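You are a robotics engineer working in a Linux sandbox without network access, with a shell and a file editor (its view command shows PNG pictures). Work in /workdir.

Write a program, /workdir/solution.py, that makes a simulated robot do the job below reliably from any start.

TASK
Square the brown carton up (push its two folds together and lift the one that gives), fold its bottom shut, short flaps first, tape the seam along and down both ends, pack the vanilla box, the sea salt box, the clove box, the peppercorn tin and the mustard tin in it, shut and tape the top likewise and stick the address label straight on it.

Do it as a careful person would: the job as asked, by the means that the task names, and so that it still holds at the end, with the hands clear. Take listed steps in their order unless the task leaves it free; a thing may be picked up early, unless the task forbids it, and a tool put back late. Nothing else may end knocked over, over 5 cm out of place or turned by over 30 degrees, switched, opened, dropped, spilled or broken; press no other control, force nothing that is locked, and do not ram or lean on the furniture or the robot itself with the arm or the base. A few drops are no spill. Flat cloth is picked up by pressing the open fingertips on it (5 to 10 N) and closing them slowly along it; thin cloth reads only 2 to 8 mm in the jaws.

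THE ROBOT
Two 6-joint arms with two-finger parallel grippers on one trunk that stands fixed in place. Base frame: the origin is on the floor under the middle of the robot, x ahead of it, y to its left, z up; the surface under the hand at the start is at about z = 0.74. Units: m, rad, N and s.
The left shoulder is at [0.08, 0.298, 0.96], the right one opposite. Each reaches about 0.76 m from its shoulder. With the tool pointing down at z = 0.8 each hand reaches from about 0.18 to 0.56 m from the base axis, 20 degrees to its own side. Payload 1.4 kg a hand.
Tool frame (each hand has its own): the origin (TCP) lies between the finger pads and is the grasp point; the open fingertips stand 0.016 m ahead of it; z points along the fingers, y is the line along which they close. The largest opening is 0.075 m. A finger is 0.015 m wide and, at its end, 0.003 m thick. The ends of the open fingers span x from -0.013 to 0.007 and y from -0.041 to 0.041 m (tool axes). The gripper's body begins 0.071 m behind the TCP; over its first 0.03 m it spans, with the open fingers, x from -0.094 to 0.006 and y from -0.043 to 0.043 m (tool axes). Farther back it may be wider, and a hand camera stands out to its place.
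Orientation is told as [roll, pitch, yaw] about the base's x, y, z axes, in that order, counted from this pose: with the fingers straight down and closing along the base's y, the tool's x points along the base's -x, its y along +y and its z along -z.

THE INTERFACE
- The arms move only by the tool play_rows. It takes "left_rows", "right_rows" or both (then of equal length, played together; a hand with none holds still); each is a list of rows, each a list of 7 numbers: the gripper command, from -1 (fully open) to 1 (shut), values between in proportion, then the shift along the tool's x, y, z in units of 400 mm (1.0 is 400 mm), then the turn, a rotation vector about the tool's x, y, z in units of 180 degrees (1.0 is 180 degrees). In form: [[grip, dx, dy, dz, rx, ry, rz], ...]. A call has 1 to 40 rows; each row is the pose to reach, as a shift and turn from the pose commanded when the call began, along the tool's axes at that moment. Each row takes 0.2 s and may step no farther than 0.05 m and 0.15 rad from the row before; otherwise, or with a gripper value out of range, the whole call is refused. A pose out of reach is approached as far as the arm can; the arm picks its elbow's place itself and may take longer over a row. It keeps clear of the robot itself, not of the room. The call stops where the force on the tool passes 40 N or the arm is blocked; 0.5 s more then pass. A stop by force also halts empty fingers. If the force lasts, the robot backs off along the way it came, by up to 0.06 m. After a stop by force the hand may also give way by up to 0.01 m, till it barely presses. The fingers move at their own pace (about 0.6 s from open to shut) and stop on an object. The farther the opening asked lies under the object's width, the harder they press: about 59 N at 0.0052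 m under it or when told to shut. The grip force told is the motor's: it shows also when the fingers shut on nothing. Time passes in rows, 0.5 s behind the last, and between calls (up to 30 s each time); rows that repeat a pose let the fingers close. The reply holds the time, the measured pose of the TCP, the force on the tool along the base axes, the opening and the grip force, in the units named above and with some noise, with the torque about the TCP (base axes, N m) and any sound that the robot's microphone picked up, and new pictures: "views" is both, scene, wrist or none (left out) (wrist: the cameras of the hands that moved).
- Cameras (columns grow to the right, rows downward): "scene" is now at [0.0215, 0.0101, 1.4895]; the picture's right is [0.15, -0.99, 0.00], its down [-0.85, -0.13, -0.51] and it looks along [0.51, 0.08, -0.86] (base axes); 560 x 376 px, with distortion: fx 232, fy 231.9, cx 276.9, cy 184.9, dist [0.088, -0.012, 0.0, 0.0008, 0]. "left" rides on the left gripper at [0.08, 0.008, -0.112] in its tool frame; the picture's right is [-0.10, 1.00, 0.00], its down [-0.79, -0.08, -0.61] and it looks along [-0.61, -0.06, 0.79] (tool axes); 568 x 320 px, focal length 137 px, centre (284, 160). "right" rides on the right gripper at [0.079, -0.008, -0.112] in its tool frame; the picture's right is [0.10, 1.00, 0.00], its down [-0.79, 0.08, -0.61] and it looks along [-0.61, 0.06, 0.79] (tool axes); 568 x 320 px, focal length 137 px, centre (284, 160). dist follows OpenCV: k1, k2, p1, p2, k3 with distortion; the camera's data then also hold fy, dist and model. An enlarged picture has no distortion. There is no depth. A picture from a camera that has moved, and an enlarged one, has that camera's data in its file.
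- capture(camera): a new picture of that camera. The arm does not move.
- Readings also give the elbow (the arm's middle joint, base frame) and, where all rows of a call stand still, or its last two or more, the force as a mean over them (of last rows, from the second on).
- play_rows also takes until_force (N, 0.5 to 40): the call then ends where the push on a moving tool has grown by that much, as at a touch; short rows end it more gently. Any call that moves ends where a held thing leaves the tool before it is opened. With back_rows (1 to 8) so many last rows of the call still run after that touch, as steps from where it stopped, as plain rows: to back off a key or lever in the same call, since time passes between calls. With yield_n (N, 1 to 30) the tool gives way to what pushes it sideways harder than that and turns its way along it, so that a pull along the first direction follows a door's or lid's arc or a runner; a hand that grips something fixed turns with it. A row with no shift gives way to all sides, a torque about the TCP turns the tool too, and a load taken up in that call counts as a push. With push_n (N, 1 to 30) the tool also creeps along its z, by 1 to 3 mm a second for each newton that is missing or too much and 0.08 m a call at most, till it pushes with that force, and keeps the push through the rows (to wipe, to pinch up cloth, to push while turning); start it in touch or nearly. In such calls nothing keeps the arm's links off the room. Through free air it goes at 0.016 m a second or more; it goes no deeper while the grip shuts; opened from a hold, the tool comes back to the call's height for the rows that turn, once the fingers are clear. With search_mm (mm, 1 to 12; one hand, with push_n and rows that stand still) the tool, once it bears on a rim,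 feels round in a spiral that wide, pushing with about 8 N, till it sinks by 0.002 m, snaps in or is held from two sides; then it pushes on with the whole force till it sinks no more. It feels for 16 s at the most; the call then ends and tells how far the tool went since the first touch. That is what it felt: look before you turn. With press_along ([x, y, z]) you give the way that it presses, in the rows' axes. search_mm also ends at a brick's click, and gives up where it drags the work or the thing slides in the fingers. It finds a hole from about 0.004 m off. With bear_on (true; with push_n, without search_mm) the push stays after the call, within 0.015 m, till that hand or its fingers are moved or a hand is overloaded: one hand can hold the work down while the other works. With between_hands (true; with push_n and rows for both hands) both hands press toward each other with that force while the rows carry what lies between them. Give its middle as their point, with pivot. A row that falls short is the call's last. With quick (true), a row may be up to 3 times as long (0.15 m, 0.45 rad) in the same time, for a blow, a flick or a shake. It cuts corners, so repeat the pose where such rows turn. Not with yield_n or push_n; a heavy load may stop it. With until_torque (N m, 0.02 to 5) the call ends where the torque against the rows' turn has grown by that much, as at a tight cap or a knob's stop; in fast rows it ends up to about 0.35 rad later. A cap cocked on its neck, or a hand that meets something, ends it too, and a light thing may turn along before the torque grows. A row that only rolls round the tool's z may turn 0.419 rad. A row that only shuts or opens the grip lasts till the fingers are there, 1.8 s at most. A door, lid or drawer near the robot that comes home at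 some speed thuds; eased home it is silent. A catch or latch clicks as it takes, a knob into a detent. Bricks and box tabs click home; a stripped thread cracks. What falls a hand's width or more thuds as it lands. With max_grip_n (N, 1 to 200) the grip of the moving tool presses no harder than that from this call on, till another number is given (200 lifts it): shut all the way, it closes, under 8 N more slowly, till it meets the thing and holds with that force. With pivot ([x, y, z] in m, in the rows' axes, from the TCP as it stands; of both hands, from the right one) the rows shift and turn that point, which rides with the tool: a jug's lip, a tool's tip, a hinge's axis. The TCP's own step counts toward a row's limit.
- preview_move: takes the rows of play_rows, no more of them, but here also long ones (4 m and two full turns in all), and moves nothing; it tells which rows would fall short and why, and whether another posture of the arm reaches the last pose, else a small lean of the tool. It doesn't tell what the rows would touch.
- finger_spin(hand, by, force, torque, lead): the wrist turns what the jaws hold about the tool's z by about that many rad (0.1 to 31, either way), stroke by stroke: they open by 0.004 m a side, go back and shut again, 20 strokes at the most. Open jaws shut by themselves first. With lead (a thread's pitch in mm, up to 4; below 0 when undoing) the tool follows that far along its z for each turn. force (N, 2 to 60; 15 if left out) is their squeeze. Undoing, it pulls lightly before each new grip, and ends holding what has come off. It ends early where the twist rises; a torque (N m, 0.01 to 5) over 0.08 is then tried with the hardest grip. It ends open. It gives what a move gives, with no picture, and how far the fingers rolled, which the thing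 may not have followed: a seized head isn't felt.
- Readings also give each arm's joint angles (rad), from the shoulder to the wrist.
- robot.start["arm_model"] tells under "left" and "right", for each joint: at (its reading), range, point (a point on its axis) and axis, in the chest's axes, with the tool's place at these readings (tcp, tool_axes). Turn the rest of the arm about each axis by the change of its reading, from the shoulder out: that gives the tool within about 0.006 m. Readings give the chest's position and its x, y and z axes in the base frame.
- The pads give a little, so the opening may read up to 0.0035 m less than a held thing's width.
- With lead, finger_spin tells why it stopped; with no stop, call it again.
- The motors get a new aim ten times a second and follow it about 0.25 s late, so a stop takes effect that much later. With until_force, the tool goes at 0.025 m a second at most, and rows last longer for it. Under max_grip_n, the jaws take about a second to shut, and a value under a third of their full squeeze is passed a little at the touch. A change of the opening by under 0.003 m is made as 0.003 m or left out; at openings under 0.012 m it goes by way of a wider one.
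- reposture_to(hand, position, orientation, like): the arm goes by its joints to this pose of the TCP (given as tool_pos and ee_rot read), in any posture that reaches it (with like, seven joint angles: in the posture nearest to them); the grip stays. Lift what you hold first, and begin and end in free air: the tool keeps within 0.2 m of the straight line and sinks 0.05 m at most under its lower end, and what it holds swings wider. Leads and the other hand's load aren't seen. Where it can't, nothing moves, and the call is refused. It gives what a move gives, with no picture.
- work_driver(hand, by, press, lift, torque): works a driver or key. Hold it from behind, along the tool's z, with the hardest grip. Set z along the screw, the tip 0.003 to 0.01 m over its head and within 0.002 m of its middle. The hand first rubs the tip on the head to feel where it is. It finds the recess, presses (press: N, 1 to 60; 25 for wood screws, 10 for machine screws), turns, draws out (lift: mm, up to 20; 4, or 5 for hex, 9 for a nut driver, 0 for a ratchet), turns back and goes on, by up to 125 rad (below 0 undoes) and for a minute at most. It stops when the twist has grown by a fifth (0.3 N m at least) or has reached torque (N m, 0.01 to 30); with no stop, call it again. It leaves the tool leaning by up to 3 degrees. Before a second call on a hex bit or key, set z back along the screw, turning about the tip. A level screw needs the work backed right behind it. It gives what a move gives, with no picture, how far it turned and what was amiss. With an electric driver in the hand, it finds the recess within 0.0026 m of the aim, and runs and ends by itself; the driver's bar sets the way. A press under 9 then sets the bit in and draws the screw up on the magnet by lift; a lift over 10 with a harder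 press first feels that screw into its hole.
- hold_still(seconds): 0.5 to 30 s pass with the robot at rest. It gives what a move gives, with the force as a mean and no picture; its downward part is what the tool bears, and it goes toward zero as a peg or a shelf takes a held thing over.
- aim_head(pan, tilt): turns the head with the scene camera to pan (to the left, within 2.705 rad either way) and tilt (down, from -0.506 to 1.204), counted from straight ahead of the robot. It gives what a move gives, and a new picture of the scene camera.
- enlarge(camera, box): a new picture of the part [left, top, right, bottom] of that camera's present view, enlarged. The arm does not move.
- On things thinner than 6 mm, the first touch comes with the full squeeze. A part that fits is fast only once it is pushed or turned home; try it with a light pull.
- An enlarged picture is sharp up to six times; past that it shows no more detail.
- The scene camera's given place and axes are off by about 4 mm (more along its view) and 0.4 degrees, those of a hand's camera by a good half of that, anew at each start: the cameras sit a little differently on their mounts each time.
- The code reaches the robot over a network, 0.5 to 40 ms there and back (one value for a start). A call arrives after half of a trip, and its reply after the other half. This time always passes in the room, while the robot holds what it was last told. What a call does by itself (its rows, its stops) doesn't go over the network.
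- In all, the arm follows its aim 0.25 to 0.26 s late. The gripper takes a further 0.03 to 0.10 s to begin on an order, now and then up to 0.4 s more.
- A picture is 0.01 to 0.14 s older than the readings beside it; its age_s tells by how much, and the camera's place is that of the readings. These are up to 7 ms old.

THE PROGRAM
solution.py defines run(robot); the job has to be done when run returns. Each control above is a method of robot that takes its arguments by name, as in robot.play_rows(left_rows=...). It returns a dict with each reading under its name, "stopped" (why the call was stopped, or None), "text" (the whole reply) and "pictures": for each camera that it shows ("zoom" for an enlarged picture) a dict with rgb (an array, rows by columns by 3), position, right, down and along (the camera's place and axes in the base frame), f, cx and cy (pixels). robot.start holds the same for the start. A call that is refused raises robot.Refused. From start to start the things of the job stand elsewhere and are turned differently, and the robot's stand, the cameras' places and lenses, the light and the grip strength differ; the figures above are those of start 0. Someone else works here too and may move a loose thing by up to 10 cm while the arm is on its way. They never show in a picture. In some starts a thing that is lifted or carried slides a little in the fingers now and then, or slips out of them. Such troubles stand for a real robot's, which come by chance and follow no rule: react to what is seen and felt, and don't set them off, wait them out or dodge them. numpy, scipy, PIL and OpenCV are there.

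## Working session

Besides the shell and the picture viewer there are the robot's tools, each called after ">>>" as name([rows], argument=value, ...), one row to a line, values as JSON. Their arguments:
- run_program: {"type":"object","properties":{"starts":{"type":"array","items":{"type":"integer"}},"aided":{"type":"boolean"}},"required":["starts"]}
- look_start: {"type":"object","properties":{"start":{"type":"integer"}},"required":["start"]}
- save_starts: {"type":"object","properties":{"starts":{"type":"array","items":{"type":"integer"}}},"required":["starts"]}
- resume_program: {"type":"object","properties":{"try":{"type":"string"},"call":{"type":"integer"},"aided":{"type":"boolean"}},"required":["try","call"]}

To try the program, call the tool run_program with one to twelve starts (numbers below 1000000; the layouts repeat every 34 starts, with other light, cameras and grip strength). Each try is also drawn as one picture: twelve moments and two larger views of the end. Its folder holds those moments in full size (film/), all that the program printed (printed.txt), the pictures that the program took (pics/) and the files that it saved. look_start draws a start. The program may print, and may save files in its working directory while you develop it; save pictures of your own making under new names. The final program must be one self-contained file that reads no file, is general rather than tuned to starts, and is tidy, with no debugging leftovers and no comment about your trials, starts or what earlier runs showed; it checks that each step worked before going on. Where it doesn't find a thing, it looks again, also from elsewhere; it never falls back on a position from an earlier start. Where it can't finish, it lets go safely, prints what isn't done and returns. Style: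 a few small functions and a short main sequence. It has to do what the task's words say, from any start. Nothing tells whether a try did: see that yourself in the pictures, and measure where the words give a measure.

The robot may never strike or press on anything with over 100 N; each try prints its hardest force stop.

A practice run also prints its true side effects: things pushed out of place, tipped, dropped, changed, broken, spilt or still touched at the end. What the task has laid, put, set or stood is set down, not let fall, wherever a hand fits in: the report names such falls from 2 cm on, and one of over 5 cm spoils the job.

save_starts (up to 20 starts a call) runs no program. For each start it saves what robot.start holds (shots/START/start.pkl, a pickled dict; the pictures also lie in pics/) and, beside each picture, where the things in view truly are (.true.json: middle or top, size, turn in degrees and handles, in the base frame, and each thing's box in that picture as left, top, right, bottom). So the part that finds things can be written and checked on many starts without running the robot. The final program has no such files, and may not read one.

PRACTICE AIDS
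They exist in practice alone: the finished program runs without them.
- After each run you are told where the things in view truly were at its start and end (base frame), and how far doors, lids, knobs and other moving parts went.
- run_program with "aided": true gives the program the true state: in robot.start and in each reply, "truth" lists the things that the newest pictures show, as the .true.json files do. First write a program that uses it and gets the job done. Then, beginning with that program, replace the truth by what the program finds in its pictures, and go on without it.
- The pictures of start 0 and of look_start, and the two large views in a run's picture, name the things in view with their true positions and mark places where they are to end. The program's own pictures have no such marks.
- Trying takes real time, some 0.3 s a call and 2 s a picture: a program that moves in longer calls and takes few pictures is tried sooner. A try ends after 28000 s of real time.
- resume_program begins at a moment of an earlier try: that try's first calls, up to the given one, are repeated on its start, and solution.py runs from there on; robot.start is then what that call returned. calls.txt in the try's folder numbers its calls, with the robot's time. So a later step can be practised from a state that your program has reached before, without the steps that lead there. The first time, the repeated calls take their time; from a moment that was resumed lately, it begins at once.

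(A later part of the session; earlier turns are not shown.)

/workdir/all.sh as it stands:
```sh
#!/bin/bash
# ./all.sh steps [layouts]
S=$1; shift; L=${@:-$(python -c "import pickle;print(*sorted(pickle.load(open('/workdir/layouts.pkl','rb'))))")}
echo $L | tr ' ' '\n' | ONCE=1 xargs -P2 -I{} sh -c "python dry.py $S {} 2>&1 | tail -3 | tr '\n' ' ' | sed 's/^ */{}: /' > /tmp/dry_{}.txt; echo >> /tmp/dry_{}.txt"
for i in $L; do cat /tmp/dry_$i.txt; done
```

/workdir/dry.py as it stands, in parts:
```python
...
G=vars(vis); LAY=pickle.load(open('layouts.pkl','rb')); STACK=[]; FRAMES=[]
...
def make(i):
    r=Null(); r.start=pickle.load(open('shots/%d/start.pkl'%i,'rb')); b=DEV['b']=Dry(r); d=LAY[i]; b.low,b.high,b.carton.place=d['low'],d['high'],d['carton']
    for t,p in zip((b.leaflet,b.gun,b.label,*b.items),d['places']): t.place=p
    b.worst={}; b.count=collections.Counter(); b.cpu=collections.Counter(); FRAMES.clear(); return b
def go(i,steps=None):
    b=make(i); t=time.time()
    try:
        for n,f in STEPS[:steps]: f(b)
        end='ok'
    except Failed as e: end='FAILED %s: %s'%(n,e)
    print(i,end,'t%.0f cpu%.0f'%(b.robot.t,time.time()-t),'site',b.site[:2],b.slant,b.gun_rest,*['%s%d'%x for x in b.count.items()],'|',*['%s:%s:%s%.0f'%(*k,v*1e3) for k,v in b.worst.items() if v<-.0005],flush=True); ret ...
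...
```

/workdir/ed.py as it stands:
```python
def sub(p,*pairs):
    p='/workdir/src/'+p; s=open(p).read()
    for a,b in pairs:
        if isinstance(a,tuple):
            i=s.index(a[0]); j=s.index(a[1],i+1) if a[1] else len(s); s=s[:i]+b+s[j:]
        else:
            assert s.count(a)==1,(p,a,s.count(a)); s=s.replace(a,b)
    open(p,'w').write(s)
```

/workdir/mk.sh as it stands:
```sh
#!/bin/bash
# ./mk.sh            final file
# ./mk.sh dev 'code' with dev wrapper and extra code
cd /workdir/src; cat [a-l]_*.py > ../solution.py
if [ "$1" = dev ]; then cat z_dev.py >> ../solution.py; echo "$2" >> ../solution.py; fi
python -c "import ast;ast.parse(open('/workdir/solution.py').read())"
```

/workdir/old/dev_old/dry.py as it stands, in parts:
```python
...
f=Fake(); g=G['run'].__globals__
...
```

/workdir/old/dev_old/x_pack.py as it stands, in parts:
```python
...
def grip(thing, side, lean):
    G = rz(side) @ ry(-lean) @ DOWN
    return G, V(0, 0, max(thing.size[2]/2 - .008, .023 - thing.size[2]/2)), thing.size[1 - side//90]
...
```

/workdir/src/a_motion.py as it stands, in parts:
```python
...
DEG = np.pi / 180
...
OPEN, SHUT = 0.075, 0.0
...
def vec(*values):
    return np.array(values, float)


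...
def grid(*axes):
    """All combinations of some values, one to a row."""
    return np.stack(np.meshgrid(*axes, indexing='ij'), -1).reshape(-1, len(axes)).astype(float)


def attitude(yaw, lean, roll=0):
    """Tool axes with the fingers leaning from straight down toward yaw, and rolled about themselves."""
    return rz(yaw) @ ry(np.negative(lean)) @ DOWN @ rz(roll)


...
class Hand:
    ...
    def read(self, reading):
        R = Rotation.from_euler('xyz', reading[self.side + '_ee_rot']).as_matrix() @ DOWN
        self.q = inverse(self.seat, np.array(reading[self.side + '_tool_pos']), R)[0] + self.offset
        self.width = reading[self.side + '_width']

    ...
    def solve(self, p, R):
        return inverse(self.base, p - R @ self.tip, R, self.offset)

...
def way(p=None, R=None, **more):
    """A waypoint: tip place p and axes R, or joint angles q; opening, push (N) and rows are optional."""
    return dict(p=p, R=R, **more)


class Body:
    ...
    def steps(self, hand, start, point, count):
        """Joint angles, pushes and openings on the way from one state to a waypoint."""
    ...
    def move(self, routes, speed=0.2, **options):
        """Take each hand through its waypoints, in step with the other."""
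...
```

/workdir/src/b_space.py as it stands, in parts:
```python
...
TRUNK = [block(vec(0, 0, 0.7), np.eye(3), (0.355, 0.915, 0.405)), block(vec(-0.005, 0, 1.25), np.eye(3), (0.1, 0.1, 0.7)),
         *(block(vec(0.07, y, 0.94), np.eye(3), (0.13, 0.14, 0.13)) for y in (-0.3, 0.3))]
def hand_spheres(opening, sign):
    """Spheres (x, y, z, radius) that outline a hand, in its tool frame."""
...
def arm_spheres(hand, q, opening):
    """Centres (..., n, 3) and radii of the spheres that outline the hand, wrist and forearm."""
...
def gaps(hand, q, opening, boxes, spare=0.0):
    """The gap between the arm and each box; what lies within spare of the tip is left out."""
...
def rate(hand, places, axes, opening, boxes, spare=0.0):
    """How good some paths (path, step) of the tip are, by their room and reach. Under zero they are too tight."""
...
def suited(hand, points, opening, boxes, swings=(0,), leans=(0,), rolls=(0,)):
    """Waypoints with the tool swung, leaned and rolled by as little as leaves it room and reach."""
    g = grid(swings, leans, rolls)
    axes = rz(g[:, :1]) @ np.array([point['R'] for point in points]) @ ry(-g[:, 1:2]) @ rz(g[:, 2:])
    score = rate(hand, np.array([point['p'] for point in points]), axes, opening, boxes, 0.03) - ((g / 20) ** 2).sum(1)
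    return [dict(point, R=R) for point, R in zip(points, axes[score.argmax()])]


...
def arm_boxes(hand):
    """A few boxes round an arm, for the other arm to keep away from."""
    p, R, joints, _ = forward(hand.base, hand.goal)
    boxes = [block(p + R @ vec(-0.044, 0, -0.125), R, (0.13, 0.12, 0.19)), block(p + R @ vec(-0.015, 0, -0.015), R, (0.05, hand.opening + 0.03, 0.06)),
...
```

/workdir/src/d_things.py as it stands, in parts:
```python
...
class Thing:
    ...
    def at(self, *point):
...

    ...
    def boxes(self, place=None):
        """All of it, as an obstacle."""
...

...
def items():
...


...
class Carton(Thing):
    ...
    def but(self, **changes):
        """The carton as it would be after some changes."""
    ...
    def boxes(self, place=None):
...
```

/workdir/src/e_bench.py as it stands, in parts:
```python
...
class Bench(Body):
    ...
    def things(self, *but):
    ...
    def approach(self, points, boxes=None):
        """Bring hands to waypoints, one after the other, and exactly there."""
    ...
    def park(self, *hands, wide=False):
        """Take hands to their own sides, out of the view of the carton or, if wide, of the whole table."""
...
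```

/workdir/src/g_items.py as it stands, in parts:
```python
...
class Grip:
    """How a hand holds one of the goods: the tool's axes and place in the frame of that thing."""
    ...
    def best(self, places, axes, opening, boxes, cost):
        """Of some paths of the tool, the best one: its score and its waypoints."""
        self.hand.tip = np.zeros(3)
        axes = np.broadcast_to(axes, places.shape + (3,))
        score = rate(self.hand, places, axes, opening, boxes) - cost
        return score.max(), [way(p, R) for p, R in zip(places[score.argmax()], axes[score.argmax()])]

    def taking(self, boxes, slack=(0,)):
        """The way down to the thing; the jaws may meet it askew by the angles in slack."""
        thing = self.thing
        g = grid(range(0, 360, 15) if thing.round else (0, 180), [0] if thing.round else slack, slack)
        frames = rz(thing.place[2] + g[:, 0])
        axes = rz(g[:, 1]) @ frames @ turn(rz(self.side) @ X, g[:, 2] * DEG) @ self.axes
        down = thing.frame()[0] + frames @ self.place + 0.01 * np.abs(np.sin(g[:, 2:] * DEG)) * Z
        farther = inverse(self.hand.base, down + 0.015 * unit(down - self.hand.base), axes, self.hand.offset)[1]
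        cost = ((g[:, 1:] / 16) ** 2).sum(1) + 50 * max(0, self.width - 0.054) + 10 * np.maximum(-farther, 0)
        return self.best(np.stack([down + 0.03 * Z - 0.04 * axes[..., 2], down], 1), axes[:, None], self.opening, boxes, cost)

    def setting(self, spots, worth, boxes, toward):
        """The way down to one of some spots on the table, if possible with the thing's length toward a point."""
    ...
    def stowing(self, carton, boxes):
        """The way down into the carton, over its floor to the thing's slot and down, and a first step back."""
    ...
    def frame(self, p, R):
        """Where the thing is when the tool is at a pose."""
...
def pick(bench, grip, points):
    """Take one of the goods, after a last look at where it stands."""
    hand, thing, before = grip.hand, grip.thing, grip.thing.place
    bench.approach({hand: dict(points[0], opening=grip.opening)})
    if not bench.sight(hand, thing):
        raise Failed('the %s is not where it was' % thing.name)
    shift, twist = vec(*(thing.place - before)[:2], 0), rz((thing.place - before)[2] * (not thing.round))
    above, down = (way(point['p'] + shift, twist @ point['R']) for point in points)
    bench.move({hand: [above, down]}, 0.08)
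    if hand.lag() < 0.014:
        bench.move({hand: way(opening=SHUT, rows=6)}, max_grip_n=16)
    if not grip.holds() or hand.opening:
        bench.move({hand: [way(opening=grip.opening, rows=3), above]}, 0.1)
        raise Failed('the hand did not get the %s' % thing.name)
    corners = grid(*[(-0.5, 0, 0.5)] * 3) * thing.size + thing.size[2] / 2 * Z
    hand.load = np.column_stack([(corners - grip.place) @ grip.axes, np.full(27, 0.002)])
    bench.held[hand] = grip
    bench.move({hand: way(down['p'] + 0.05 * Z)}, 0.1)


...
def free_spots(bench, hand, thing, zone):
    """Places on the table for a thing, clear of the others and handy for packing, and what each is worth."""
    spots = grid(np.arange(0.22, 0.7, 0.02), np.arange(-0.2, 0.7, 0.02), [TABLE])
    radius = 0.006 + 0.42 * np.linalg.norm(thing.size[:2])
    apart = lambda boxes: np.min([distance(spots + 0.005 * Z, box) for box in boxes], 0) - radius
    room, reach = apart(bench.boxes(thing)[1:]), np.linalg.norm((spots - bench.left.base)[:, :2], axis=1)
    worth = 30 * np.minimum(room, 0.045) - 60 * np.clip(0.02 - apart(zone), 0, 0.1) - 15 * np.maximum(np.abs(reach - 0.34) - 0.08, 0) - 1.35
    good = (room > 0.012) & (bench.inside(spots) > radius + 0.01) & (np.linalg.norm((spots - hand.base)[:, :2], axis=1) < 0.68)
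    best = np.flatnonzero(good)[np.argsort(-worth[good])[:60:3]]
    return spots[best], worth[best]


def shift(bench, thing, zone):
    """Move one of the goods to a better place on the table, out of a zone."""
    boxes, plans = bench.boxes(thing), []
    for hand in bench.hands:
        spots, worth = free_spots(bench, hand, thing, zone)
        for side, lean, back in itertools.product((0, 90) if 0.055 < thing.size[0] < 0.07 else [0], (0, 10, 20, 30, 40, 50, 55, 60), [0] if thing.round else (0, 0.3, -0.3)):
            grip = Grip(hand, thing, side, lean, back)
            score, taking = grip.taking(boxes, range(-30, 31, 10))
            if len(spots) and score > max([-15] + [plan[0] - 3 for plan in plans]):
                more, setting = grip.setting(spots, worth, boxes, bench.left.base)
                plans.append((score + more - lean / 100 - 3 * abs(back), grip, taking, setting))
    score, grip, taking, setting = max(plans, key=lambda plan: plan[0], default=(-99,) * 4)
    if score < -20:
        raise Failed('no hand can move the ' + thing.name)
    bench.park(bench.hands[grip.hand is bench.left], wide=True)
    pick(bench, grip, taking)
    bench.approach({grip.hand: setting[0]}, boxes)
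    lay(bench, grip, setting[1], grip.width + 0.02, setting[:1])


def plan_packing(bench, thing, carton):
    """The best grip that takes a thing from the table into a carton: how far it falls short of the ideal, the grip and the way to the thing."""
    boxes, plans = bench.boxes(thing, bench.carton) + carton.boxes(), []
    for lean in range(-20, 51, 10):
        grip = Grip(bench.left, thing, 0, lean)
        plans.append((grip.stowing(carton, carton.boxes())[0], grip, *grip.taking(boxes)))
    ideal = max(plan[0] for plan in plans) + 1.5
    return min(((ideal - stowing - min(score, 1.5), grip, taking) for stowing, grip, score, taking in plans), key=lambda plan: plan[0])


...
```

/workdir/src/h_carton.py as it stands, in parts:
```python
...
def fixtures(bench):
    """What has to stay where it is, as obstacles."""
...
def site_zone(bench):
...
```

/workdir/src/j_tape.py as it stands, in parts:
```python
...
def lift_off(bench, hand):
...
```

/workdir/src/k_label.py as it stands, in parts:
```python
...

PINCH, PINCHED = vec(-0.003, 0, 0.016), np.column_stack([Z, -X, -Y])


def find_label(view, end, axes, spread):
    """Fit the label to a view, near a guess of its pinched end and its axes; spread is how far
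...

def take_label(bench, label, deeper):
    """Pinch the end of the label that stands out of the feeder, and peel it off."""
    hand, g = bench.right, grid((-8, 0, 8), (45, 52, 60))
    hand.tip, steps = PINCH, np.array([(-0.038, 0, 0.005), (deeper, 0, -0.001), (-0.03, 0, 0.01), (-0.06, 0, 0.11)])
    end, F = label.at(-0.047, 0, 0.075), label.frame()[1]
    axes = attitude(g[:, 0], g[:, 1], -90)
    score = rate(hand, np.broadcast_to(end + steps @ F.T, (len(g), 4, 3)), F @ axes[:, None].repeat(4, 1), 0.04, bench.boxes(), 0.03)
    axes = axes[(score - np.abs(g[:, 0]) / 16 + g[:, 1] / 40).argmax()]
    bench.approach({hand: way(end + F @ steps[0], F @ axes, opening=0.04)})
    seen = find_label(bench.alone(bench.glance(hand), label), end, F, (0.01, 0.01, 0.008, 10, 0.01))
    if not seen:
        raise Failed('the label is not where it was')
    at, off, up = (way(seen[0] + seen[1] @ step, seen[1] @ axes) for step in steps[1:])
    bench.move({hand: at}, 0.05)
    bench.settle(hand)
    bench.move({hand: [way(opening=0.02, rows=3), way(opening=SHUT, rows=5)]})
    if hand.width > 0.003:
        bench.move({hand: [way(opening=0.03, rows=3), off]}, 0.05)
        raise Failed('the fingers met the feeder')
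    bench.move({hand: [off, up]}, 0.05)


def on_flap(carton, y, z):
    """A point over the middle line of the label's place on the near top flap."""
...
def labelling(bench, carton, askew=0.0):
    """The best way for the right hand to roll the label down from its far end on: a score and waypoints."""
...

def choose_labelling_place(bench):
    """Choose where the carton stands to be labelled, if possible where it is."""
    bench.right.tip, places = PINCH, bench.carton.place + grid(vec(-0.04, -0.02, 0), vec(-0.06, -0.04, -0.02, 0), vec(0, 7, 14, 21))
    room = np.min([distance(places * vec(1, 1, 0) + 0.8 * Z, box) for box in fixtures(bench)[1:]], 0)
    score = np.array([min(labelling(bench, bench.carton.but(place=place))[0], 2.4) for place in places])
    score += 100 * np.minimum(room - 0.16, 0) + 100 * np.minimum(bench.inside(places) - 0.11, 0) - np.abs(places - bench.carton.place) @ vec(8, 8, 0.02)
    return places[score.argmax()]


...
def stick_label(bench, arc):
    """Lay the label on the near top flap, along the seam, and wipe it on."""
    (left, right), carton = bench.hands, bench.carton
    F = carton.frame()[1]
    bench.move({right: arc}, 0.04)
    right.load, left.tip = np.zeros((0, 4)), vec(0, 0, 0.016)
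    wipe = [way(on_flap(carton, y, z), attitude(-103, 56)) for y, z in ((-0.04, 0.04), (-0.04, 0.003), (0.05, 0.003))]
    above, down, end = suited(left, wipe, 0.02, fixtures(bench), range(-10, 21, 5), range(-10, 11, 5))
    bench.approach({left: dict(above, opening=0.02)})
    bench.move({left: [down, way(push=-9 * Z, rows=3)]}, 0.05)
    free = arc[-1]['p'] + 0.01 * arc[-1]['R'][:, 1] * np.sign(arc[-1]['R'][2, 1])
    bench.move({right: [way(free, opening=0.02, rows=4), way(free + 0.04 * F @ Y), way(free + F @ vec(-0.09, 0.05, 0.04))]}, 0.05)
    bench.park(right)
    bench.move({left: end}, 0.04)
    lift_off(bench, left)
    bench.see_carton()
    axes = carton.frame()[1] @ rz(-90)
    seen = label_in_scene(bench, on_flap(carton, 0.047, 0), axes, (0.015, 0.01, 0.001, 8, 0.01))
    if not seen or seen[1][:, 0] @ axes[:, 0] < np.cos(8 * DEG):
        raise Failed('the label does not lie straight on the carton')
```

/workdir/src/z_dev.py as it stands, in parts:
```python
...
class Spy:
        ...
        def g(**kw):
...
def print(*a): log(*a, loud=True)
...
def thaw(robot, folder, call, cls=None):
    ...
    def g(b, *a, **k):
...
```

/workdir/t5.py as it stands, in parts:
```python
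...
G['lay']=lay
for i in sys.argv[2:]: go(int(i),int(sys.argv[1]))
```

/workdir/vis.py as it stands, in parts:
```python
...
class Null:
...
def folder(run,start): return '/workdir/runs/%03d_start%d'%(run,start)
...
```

```bash
cd /workdir && sed -i 's/<0)$/<0 or s>.19)/' t5.py && cat >> t5.py <<'E'
E
python - <<'E'
s=open('/workdir/t5.py').read()
s=s.replace("for i in sys.argv[2:]",'''_stow=G['stow']
def stow(b,grip,path):
    h=grip.hand; q=h.solve(np.array([p['p'] for p in path]),np.array([p['R'] for p in path]))[0]; g=gaps(h,q,grip.width+.008,b.carton.boxes()); g[:,1::3]=1
    print('     stow',(g.min(1)*1e3).round(),g.argmin(1),b.carton.high); return _stow(b,grip,path)
G['stow']=stow
for i in sys.argv[2:]''')
open('/workdir/t5.py','w').write(s)
E
python t5.py 5 22 | grep -v "lay shift" & python t5.py 1 8 14 30 28 20 > /tmp/o.txt; wait; grep -v "lay shift" /tmp/o.txt
```

```text
  pick shift sea salt box left r0.539 side 0 lean40 tilt0 [0.    0.    0.032] slack26 room20
  pick shift vanilla box left r0.607 side 0 lean50 tilt10 [0.    0.    0.023] slack16 room8
  pick shift vanilla box left r0.539 side 0 lean20 tilt0 [0.    0.    0.023] slack38 room10
  pick shift vanilla box left r0.539 side 0 lean20 tilt0 [0.    0.    0.023] slack40 room10
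  pick pack vanilla box left r0.539 side 0 lean30 tilt0 [0.    0.    0.023] slack84 room10
     stow [33. 17.  3. -8. -8. -8. -4. -4.] [2 2 5 5 5 5 2 2] [  0. -32.   0. -32.]
     lay pack -13 [  0.445   0.085 -90.   ]
  pick pack sea salt box left r0.382 side 0 lean10 tilt0 [0.    0.    0.032] slack76 room18
     stow [41. 23. 15. 19. 19.  4.  4.  4.] [8 8 8 8 8 8 5 8] [  0. -32.   0. -32.]
     lay pack -1 [  0.363   0.11  -90.   ]
  pick pack clove box left r0.372 side 0 lean30 tilt0 [0.    0.    0.028] slack192 room15
     stow [35. 18. 12. 12. 12.  4.  4.  4.] [2 2 2 2 2 2 0 2] [  0. -32.   0. -32.]
     lay pack -1 [  0.44   -0.019 -90.   ]
  pick pack peppercorn tin left r0.502 side 0 lean30 tilt0 [0.    0.    0.032] slack88 room19
     stow [35. 17. 11. 11.  8.  2.  2.  2.] [8 8 8 8 3 8 6 8] [  0. -32.   0. -32.]
     lay pack -1 [  0.363  -0.023 -90.   ]
  pick pack mustard tin left r0.415 side 0 lean0 tilt0 [0.    0.    0.032] slack84 room20
     stow [39. 19.  5.  7.  7.  7.  7.  7.] [8 8 8 8 8 8 6 8] [  0. -32.   0. -32.]
     lay pack -1 [  0.386   0.039 -90.   ]
22 ok t723 cpu43 site [0.4  0.05] [ 0.465  0.005 65.   ] [ 0.52 -0.4  50.  ] shift4 slide1 spin4 | lay:l:carto-5
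  pick shift sea salt box left r0.551 side 0 lean30 tilt0 [0.    0.    0.032] slack40 room19
  pick shift mustard tin left r0.338 side 0 lean0 tilt0 [0.    0.    0.032] slack192 room20
  pick shift vanilla box left r0.539 side 0 lean20 tilt0 [0.    0.    0.023] slack30 room10
8 ok t58 cpu11 site [0.425 0.   ] [ 0.49  0.   65.  ] [ 0.44 -0.4  80.  ] shift3 |
  pick shift clove box left r0.413 side 0 lean0 tilt0 [0.    0.    0.028] slack86 room16
  pick shift mustard tin left r0.522 side 0 lean20 tilt0 [0.    0.    0.032] slack24 room19
  pick shift sea salt box left r0.643 side 90 lean50 tilt0 [0.    0.    0.032] slack50 room20
14 ok t56 cpu13 site [0.445 0.   ] [ 0.48  0.   62.  ] [ 0.44 -0.58 40.  ] shift3 |
  pick shift vanilla box left r0.576 side 0 lean50 tilt10 [0.    0.    0.023] slack18 room8
  pick shift peppercorn tin left r0.436 side 0 lean0 tilt0 [0.    0.    0.032] slack62 room20
  pick shift sea salt box left r0.624 side 0 lean40 tilt0 [0.    0.    0.032] slack34 room20
  pick shift clove box right r0.637 side 90 lean40 tilt0 [0.    0.    0.028] slack20 room16
30 ok t73 cpu13 site [0.425 0.   ] [ 0.49  0.   65.  ] [ 0.48 -0.54 40.  ] shift4 |
  pick shift vanilla box left r0.636 side 0 lean50 tilt0 [0.    0.    0.023] slack36 room12
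  pick shift clove box left r0.514 side 0 lean20 tilt0 [0.    0.    0.028] slack52 room15
28 ok t37 cpu13 site [0.405 0.035] [ 0.47   0.005 65.   ] [ 0.52 -0.4  50.  ] shift2 |
  pick shift sea salt box left r0.513 side 0 lean10 tilt0 [0.    0.    0.032] slack20 room19
20 ok t22 cpu8 site [0.425 0.   ] [ 0.49  0.   65.  ] [ 0.52 -0.5  40.  ] shift1 |
```

```bash
cd /workdir && cat > t6.py <<'E'
from dry import *
b=make(22); b.site=vec(.4,.05,0); c=b.carton.but(place=b.site, shear=90.0, standing=True, low=np.full(4, 90.0), high=vec(0, -32, 0, -32))
for t in b.items:
    out=[]
    for lean in range(-20,51,10):
        g=Grip(b.left,t,0,lean); s,path=g.stowing(c,c.boxes()); q,m=b.left.solve(np.array([p['p'] for p in path]),np.array([p['R'] for p in path])); G_=gaps(b.left,q,g.width+.008,c.boxes()); G_[:,1::3]=1
        out.append('%d:%.1f(%.0f,m%.2f)'%(lean,s,G_.min()*1e3,m.min()))
    print(t.name[:5],*out)
E
python t6.py
```

```text
vanil -20:0.6(2,m0.49) -10:1.6(6,m0.27) 0:1.6(7,m0.32) 10:1.4(7,m0.37) 20:-2.4(-10,m0.50) 30:-1.9(-8,m0.47) 40:-2.2(-9,m0.77) 50:-2.1(-8,m0.61)
sea s -20:0.3(1,m0.27) -10:1.4(4,m0.24) 0:1.1(6,m0.18) 10:-1.9(-8,m0.36) 20:-1.9(-9,m0.37) 30:-1.5(-7,m0.54) 40:-2.4(-10,m0.39) 50:-1.7(-7,m0.56)
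clove -20:-7.8(-26,m0.29) -10:-3.3(-12,m0.26) 0:-3.3(-13,m0.36) 10:-0.2(-2,m0.37) 20:1.5(5,m0.73) 30:1.9(10,m0.94) 40:1.9(9,m1.01) 50:1.6(6,m0.97)
peppe -20:1.0(7,m0.13) -10:0.8(5,m0.12) 0:0.8(8,m0.14) 10:-0.2(-1,m0.51) 20:1.2(5,m0.57) 30:1.6(4,m0.63) 40:1.2(4,m0.63) 50:1.4(4,m0.66)
musta -20:1.9(15,m0.13) -10:2.7(16,m0.25) 0:3.0(20,m0.37) 10:2.9(17,m0.30) 20:2.7(19,m0.34) 30:1.7(5,m0.24) 40:-2.0(-9,m0.68) 50:-1.8(-8,m0.52)
```

```bash
cd /workdir && cat > t6.py <<'E'
from dry import *
b=go(22,1); t=b.items[0]
for x in b.things(): print(x.name,x.place)
print(b.low,b.high)
for zone in ([site_zone(b)],):
    b.carton=b.carton.but(place=b.site, shear=90.0, standing=True, low=np.full(4, 90.0), high=vec(0, -32, 0, -32))
    s,w=free_spots(b,b.left,t,zone); print(np.column_stack([s[:,:2],w,np.linalg.norm((s-b.left.base)[:,:2],axis=1)])[:12])
E
python t6.py
```

```text
22 ok t54 cpu14 site [0.4  0.05] [ 0.465  0.005 65.   ] [ 0.52 -0.4  50.  ] shift3 |
leaflet [0.766 0.152 6.779]
carton [ 0.467  0.132 -1.845]
tape gun [ 0.566 -0.391 13.113]
address label [ 0.597 -0.187 -5.368]
vanilla box [ 0.56  0.5  20.  ]
sea salt box [ 0.34  0.56 40.  ]
clove box [  0.428   0.349 144.282]
peppercorn tin [0.557 0.37  0.142]
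mustard tin [ 0.43   0.487 -1.211]
[ 0.288 -0.552] [0.9   0.628]
[[ 0.56   0.5   -1.778  0.539]
 [ 0.56   0.54  -2.019  0.555]
 [ 0.54   0.56  -2.074  0.546]
 [ 0.54   0.52  -2.171  0.528]
 [ 0.58   0.54  -2.291  0.573]
 [ 0.58   0.56  -2.421  0.581]
 [ 0.6    0.54  -2.564  0.591]
 [ 0.62   0.52  -2.725  0.602]
 [ 0.62   0.48  -2.83   0.588]
 [ 0.62   0.56  -2.961  0.617]
 [ 0.66   0.48  -3.096  0.626]
 [ 0.66   0.5   -3.187  0.632]]
```

```bash
cd /workdir && cat > t6.py <<'E'
from dry import *
b=make(22); b.site=vec(.4,.05,0); c=b.carton=b.carton.but(place=b.site, shear=90.0, standing=True, low=np.full(4, 90.0), high=vec(0, -32, 0, -32))
for t,p in zip(b.items,([.56,.5,20],[.34,.56,40],[.428,.349,144],[.557,.37,0],[.43,.487,0])): t.place=vec(*p)
t=b.items[0]
for back in (0,.25,-.25):
    out=[]
    for lean in (0,5,10,15,20,30):
        g=Grip(b.left,t,0,lean,back); s,path=g.stowing(c,c.boxes()); out.append('%d: %.1f/%.1f'%(lean,s,g.taking(b.boxes(t))[0]))
    print(back,*out)
t=b.items[1]; t.place=vec(.56,.5,20); b.items[0].place=vec(.7,0,0)
for back in (0,.25,-.25):
    out=[]
    for lean in (0,5,10,15,20,30):
        g=Grip(b.left,t,0,lean,back); s,path=g.stowing(c,c.boxes()); out.append('%d: %.1f/%.1f'%(lean,s,g.taking(b.boxes(t))[0]))
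    print(back,*out)
E
python t6.py
```

```text
0 0: 1.6/-109.5 5: 1.4/-109.3 10: 1.4/-104.1 15: -0.0/2.5 20: -2.4/2.5 30: -1.9/2.5
0.25 0: 1.4/-107.3 5: 0.8/-102.2 10: -2.4/2.5 15: -2.0/2.5 20: -2.2/2.5 30: -2.3/2.5
-0.25 0: 1.7/-109.5 5: 1.7/-109.5 10: 1.6/-109.5 15: 1.4/-105.9 20: 1.4/0.1 30: -2.0/2.5
0 0: 1.1/-109.5 5: 0.5/-109.5 10: -1.9/-104.3 15: -1.5/2.9 20: -1.9/3.4 30: -1.5/3.4
0.25 0: 0.3/-109.5 5: -2.0/-105.4 10: -2.0/0.6 15: -1.5/3.4 20: -0.4/3.4 30: 0.4/3.4
-0.25 0: 1.7/-109.5 5: 1.4/-109.5 10: 0.5/-108.3 15: -2.6/-103.1 20: -2.3/3.4 30: -1.5/3.4
```

```bash
cd /workdir && python - <<'E'
from ed import sub
sub('g_items.py',("    for lean in range(-20, 51, 10):","    for lean in (-20, -10, 0, 5, 10, 15, 20, 30, 40, 50):"),
("    bench.park(bench.hands[grip.hand is bench.left], wide=True)\n","    if np.linalg.norm(setting[1]['p'] - taking[1]['p']) < 0.015:\n        return\n    bench.park(bench.hands[grip.hand is bench.left], wide=True)\n"))
sub('k_label.py',
(("def take_label(bench, label, deeper):","    seen = find_label(bench.alone"),'''def peeling(bench, carton):
    """The best tool axes, in the label's frame, for pinching and peeling it beside a carton, with their score."""
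    bench.right.tip, g, F = PINCH, grid((-8, 0, 8), (45, 52, 60)), bench.label.frame()[1]
    axes, places = attitude(g[:, 0], g[:, 1], -90), np.broadcast_to(bench.label.at(*LABEL_END) + PEEL @ F.T, (len(g), 4, 3))
    score = rate(bench.right, places, F @ axes[:, None].repeat(4, 1), 0.04, bench.boxes(bench.carton) + carton.boxes(), 0.03)
    score += (g[:, 1] - 60) / 40 - np.abs(g[:, 0]) / 16
    return score.max(), axes[score.argmax()]


def take_label(bench, label, deeper):
    """Pinch the end of the label that stands out of the feeder, and peel it off."""
    hand, axes, end, F = bench.right, peeling(bench, bench.carton)[1], label.at(*LABEL_END), label.frame()[1]
    bench.approach({hand: way(end + F @ PEEL[0], F @ axes, opening=0.04)})
'''),
("    at, off, up = (way(seen[0] + seen[1] @ step, seen[1] @ axes) for step in steps[1:])","    at, off, up = (way(seen[0] + seen[1] @ (step + deeper * X), seen[1] @ axes) for step in PEEL[1:])"),
("np.column_stack([Z, -X, -Y])\n","np.column_stack([Z, -X, -Y])\nLABEL_END, PEEL = vec(-0.047, 0, 0.075), np.array([(-0.038, 0, 0.005), (0, 0, -0.001), (-0.03, 0, 0.01), (-0.06, 0, 0.11)])\n"),
("    bench.right.tip, places = PINCH, bench.carton.place + grid(vec(-0.04, -0.02, 0), vec(-0.06, -0.04, -0.02, 0), vec(0, 7, 14, 21))","    places = bench.carton.place + grid(vec(-0.04, -0.02, 0), vec(-0.06, -0.04, -0.02, 0, 0.02), vec(0, 7, 14, 21))"),
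("    score = np.array([min(labelling(bench, bench.carton.but(place=place))[0], 2.4) for place in places])",
 "    cartons = [bench.carton.but(place=place) for place in places]\n    score = np.array([min(peeling(bench, carton)[0], 1.5) + min(labelling(bench, carton)[0], 2.4) for carton in cartons])"),
("    above, down, end = suited(left, wipe, 0.02, fixtures(bench), range(-10, 21, 5), range(-10, 11, 5))\n",
 "    above, down = suited(left, wipe[:2], 0.02, fixtures(bench) + arm_boxes(right), range(-20, 21, 5), range(-10, 16, 5))\n"),
("    bench.move({left: end}, 0.04)","    bench.move({left: suited(left, wipe[1:], 0.02, fixtures(bench), range(-10, 21, 5), range(-10, 11, 5))}, 0.04)"))
E
time ./all.sh 9 0 22 24 17 21 23 25 28 29 30 31 33
```

```text
0: 0 ok t1066 cpu48 site [0.42  0.005] [ 0.485  0.005 65.   ] [ 0.44 -0.44 40.  ] shift7 slide1 spin6 | lay:l:carto-6 lift_to_site:r:addre*-6 lift_to_site:r:addre-5 take_gun:r:addre-1 lay_gun:r:addre-1 take_label:r:addre-5 
22: 22 ok t997 cpu49 site [0.4  0.05] [ 0.465  0.005 65.   ] [ 0.52 -0.4  50.  ] shift4 slide1 spin6 | lay:l:carto-5 take_label:r:addre-5 
24: 24 ok t1021 cpu42 site [0.45  0.025] [ 0.485 -0.005 65.   ] [ 0.52 -0.38 60.  ] shift2 slide1 spin7 | lay:l:carto-7 take_label:r:addre-5 
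17: 17 ok t988 cpu38 site [0.425 0.   ] [ 0.49  0.   65.  ] [ 0.52 -0.5  40.  ] shift3 slide1 spin6 | lay:l:carto-7 take_label:r:addre-5 
21: 21 ok t1014 cpu47 site [0.425 0.   ] [ 0.49  0.   65.  ] [ 0.46 -0.48 40.  ] shift4 slide1 spin6 | pick:l:trunk-6 lay:l:carto-7 lift_to_site:r:addre-4 take_label:r:addre-5 
23: 23 ok t989 cpu40 site [0.425 0.   ] [ 0.49  0.   65.  ] [ 0.46 -0.54 40.  ] shift3 slide1 spin6 | lay:l:carto-7 take_label:r:addre-5 
25: 25 ok t1001 cpu40 site [0.425 0.   ] [ 0.49  0.   65.  ] [ 0.48 -0.54 40.  ] shift3 slide1 spin6 | lay:l:carto-7 take_label:r:addre-5 
28: 28 ok t991 cpu46 site [0.405 0.035] [ 0.47   0.005 65.   ] [ 0.52 -0.4  50.  ] shift2 slide1 spin6 | lay:l:carto-5 take_label:r:addre-5 
29: 29 ok t981 cpu40 site [0.425 0.   ] [ 0.49  0.   65.  ] [ 0.5  -0.48 40.  ] shift1 slide1 spin6 | lay:l:carto-7 take_label:r:addre-5 
30: 30 ok t990 cpu40 site [0.425 0.   ] [ 0.49  0.   65.  ] [ 0.48 -0.54 40.  ] shift4 spin6 | pick:l:trunk-3 lay:l:carto-7 take_gun:r:addre-1 lay_gun:r:addre-1 take_label:r:addre-5 
31: 31 ok t1029 cpu48 site [0.39 0.05] [ 0.455  0.005 65.   ] [ 0.52 -0.4  50.  ] shift4 slide1 spin6 | lay:l:carto-5 take_label:r:addre-5 
33: 33 ok t1011 cpu39 site [0.39 0.  ] [ 0.455  0.    65.   ] [ 0.44 -0.46 40.  ] shift3 slide1 spin6 | lay:l:carto-5 take_label:r:addre-5 
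real	4m21.032s
user	8m31.848s
sys	0m6.071s
```

```bash
cd /workdir && python - <<'E'
from ed import sub
sub('g_items.py',("np.stack([down + 0.03 * Z - 0.04 * axes[..., 2], down], 1)","np.stack([down + 0.03 * Z - 0.04 * axes[..., 2], down, down + 0.05 * Z], 1)"),
('"""The way down to the thing; the jaws','"""The way down to the thing and up with it; the jaws'),
("    above, down = (way(point['p'] + shift","    above, down, up = (way(point['p'] + shift"),
("    bench.move({hand: way(down['p'] + 0.05 * Z)}, 0.1)","    bench.move({hand: up}, 0.1)"))
E
./all.sh 9 21 3 9 19 && ./mk.sh dev ''
```

```text
21: 21 ok t1014 cpu50 site [0.425 0.   ] [ 0.49  0.   65.  ] [ 0.46 -0.48 40.  ] shift4 slide1 spin6 | pick:l:trunk-6 lay:l:carto-7 lift_to_site:r:addre-4 take_label:r:addre-5 
3: 3 ok t1043 cpu52 site [0.42 0.  ] [ 0.485  0.    62.   ] [ 0.46 -0.5  40.  ] shift6 slide1 spin6 | pick:l:trunk-6 lay:l:carto-5 slide:r:addre-4 take_label:r:addre-5 stick_label:b:arms-16 
9: 9 ok t1023 cpu54 site [0.425 0.   ] [ 0.49  0.   65.  ] [ 0.48 -0.5  40.  ] shift4 slide1 spin6 | lay:l:carto-13 take_label:r:addre-5 
19: 19 ok t1008 cpu51 site [0.42 0.03] [ 0.485  0.    65.   ] [ 0.46 -0.46 60.  ] shift2 slide1 spin6 | lay:l:carto-5 take_label:r:addre-5 
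```

```bash
cd /workdir && cat > t6.py <<'E'
from dry import *
_pick=G['pick']
def pick(b,grip,points):
    h=grip.hand; q=h.solve(np.array([p['p'] for p in points]),np.array([p['R'] for p in points]))[0]; g=gaps(h,q,grip.opening,TRUNK)
    if g.min()<.003: print('  pick',STACK[-1],grip.thing.name,h.side,grip.thing.place,'side',grip.side,'lean%.0f'%(np.arccos(-grip.axes[2,2])/DEG),points[1]['R'][:,2],g.min(1)*1e3,g.argmin(1),gaps(h,q,grip.opening,b.boxes(grip.thing)).min(1)*1e3)
    return _pick(b,grip,points)
G['pick']=pick
b=go(int(sys.argv[2]),int(sys.argv[1]))
for i,(name,Q,st) in enumerate(FRAMES):
    if name=='stick_label':
        bb=thaw(Null(),folder(56,52),st); (c1,r1),(c2,r2)=[arm_spheres(h,Q[h.side],.02) for h in bb.hands]; n=len(r2)-8-len(bb.right.load)
        d=(np.linalg.norm(c1[:,:,None]-c2[:,None,:n],axis=-1)-r1[:,None]-r2[:n]); k=np.unravel_index(d.argmin(),d.shape); print(i,len(d),'%.0f'%(d.min()*1e3),k[0],hand_spheres(.02,1)[min(k[1],n-1)],hand_spheres(.02,-1)[k[2]],bb.carton.place)
E
python t6.py 9 3 & python t6.py 5 21 > /tmp/o.txt; wait; cat /tmp/o.txt
```

```text
  pick pack clove box left [   0.3     0.36 -160.  ] side 0 lean15 [ 0.243  0.089 -0.966] [5.893 1.91  2.132] [0 0 0] [46.803  4.298 28.   ]
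3 ok t1043 cpu54 site [0.42 0.  ] [ 0.485  0.    62.   ] [ 0.46 -0.5  40.  ] shift6 slide1 spin6 | pick:l:trunk-6 lay:l:carto-5 slide:r:addre-4 take_label:r:addre-5 stick_label:b:arms-16
317 18 160 8 [ 0.005 -0.012  0.014  0.002] [-0.044  0.    -0.17   0.038] [ 0.485  0.    62.   ]
318 14 59 13 [ 0.005 -0.016 -0.01   0.002] [-0.012 -0.012  0.014  0.002] [ 0.485  0.    62.   ]
319 7 39 4 [ 0.005 -0.024 -0.034  0.002] [-0.012 -0.012  0.014  0.002] [ 0.485  0.    62.   ]
320 18 32 3 [ 0.005 -0.024 -0.034  0.002] [-0.012 -0.012  0.014  0.002] [ 0.485  0.    62.   ]
321 15 73 3 [-0.083 -0.032 -0.082  0.012] [-0.083 -0.032 -0.082  0.012] [ 0.485  0.    62.   ]
322 15 302 0 [-0.083 -0.032 -0.082  0.012] [-0.012  0.012  0.014  0.002] [ 0.485  0.    62.   ]
323 7 326 6 [-0.074 -0.031 -0.058  0.002] [-0.012  0.012  0.014  0.002] [ 0.485  0.    62.   ]
324 14 343 0 [-0.074 -0.031 -0.058  0.002] [-0.012  0.012  0.014  0.002] [ 0.485  0.    62.   ]
  pick pack clove box left [ 0.3   0.36 20.  ] side 0 lean15 [ 0.243  0.089 -0.966] [5.893 1.91  2.132] [0 0 0] [56.665 15.183 40.675]
21 ok t710 cpu48 site [0.425 0.   ] [ 0.49  0.   65.  ] [ 0.46 -0.48 40.  ] shift4 slide1 spin4 | pick:l:trunk-6 lay:l:carto-7 lift_to_site:r:addre-4
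```

```bash
cd /workdir && python - <<'E'
from ed import sub
sub('g_items.py',("        score = rate(self.hand, places, axes, opening, boxes) - cost\n",
"        between = np.concatenate([places, (places[:, 1:] + places[:, :-1]) / 2], 1), np.concatenate([axes, axes[:, 1:]], 1)\n        score = rate(self.hand, *between, opening, boxes) - cost\n"),
("    good = (room > 0.012)","    worth -= 25 * np.maximum(0.33 - spots[:, 0], 0)\n    good = (room > 0.012)"))
sub('k_label.py',("((-0.04, 0.04), (-0.04, 0.003), (0.05, 0.003))","((-0.045, 0.04), (-0.045, 0.003), (0.05, 0.003))"),
("wipe[:2], 0.02,","wipe[:2], SHUT,"),("dict(above, opening=0.02)","dict(above, opening=SHUT)"),("wipe[1:], 0.02,","wipe[1:], SHUT,"))
E
./all.sh 9 21 3 && ./mk.sh dev ''
```

```text
21: 21 ok t1012 cpu73 site [0.425 0.   ] [ 0.49  0.   65.  ] [ 0.46 -0.48 40.  ] shift3 slide1 spin6 | lay:l:carto-7 lift_to_site:r:addre-4 take_label:r:addre-5 
3: 3 ok t1044 cpu77 site [0.42 0.  ] [ 0.485  0.    62.   ] [ 0.46 -0.5  40.  ] shift5 slide1 spin6 | lay:l:carto-7 slide:r:addre-4 take_label:r:addre-5 stick_label:b:arms-19 
```

```bash
cd /workdir && python - <<'E'
from ed import sub
sub('k_label.py',
("def choose_labelling_place(bench):",'''def wiping(bench, carton):
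    """The best way for the left hand down on the label's far end, clear of the right hand, and along the label: a score and waypoints."""
    bench.left.tip, g = vec(0, 0, 0.016), grid(range(-180, -149, 5), range(50, 69, 6))
    places = np.array([on_flap(carton, y, z) for y, z in ((-0.045, 0.04), (-0.045, 0.003), (0.05, 0.003))])
    axes = np.repeat(carton.frame()[1] @ attitude(g[:, 0], g[:, 1])[:, None], len(places), 1)
    score = rate(bench.left, np.broadcast_to(places, axes.shape[:-1]), axes, SHUT, fixtures(bench)) - (((g - (-180, 56)) / 20) ** 2).sum(1)
    return score.max(), [way(p, R) for p, R in zip(places, axes[score.argmax()])]


def choose_labelling_place(bench):'''),
(" + min(labelling(bench, carton)[0], 2.4) for"," + min(labelling(bench, carton)[0], 2.4) + min(wiping(bench, carton)[0], 2.2) for"),
(("    right.load, left.tip = ","    bench.approach({left: dict(above"),"    right.load = np.zeros((0, 4))\n    above, down, end = wiping(bench, carton)[1]\n"),
(("    bench.move({left: suited(left, wipe[1:]","    lift_off(bench, left)"),"    bench.move({left: end}, 0.04)\n"))
E
python t6.py 9 3 | tail -8 & python t6.py 9 0 > /tmp/o.txt; wait; tail -8 /tmp/o.txt
```

```text
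317 18 160 8 [ 0.005 -0.012  0.014  0.002] [-0.044  0.    -0.17   0.038] [ 0.485  0.    62.   ]
318 15 62 14 [ 0.005 -0.02  -0.022  0.002] [-0.012 -0.012  0.014  0.002] [ 0.485  0.    62.   ]
319 7 49 3 [ 0.005 -0.024 -0.034  0.002] [-0.012 -0.012  0.014  0.002] [ 0.485  0.    62.   ]
320 18 46 3 [ 0.005 -0.024 -0.034  0.002] [-0.012 -0.012  0.014  0.002] [ 0.485  0.    62.   ]
321 15 101 2 [-0.083 -0.032 -0.082  0.012] [-0.083 -0.032 -0.082  0.012] [ 0.485  0.    62.   ]
322 12 332 0 [-0.074 -0.031 -0.058  0.002] [-0.012  0.012  0.014  0.002] [ 0.485  0.    62.   ]
323 7 329 6 [-0.012 -0.012  0.014  0.002] [-0.012  0.012  0.014  0.002] [ 0.485  0.    62.   ]
324 14 344 0 [-0.012 -0.012  0.014  0.002] [-0.012  0.012  0.014  0.002] [ 0.485  0.    62.   ]
326 18 164 8 [ 0.005 -0.012  0.014  0.002] [-0.044  0.    -0.17   0.038] [ 0.485  0.005 65.   ]
327 15 63 14 [ 0.005 -0.016 -0.01   0.002] [-0.012 -0.012  0.014  0.002] [ 0.485  0.005 65.   ]
328 7 49 4 [ 0.005 -0.024 -0.034  0.002] [-0.012 -0.012  0.014  0.002] [ 0.485  0.005 65.   ]
329 18 45 3 [ 0.005 -0.024 -0.034  0.002] [-0.012 -0.012  0.014  0.002] [ 0.485  0.005 65.   ]
330 15 98 2 [-0.083 -0.032 -0.082  0.012] [-0.083 -0.032 -0.082  0.012] [ 0.485  0.005 65.   ]
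331 12 325 1 [-0.083 -0.032 -0.082  0.012] [-0.012  0.012  0.014  0.002] [ 0.485  0.005 65.   ]
332 7 326 6 [-0.074 -0.031 -0.058  0.002] [-0.012  0.012  0.014  0.002] [ 0.485  0.005 65.   ]
333 14 344 0 [-0.074 -0.031 -0.058  0.002] [-0.012  0.012  0.014  0.002] [ 0.485  0.005 65.   ]
```

```bash
cd /workdir && ./mk.sh dev ''
```

```text
(no output)
```

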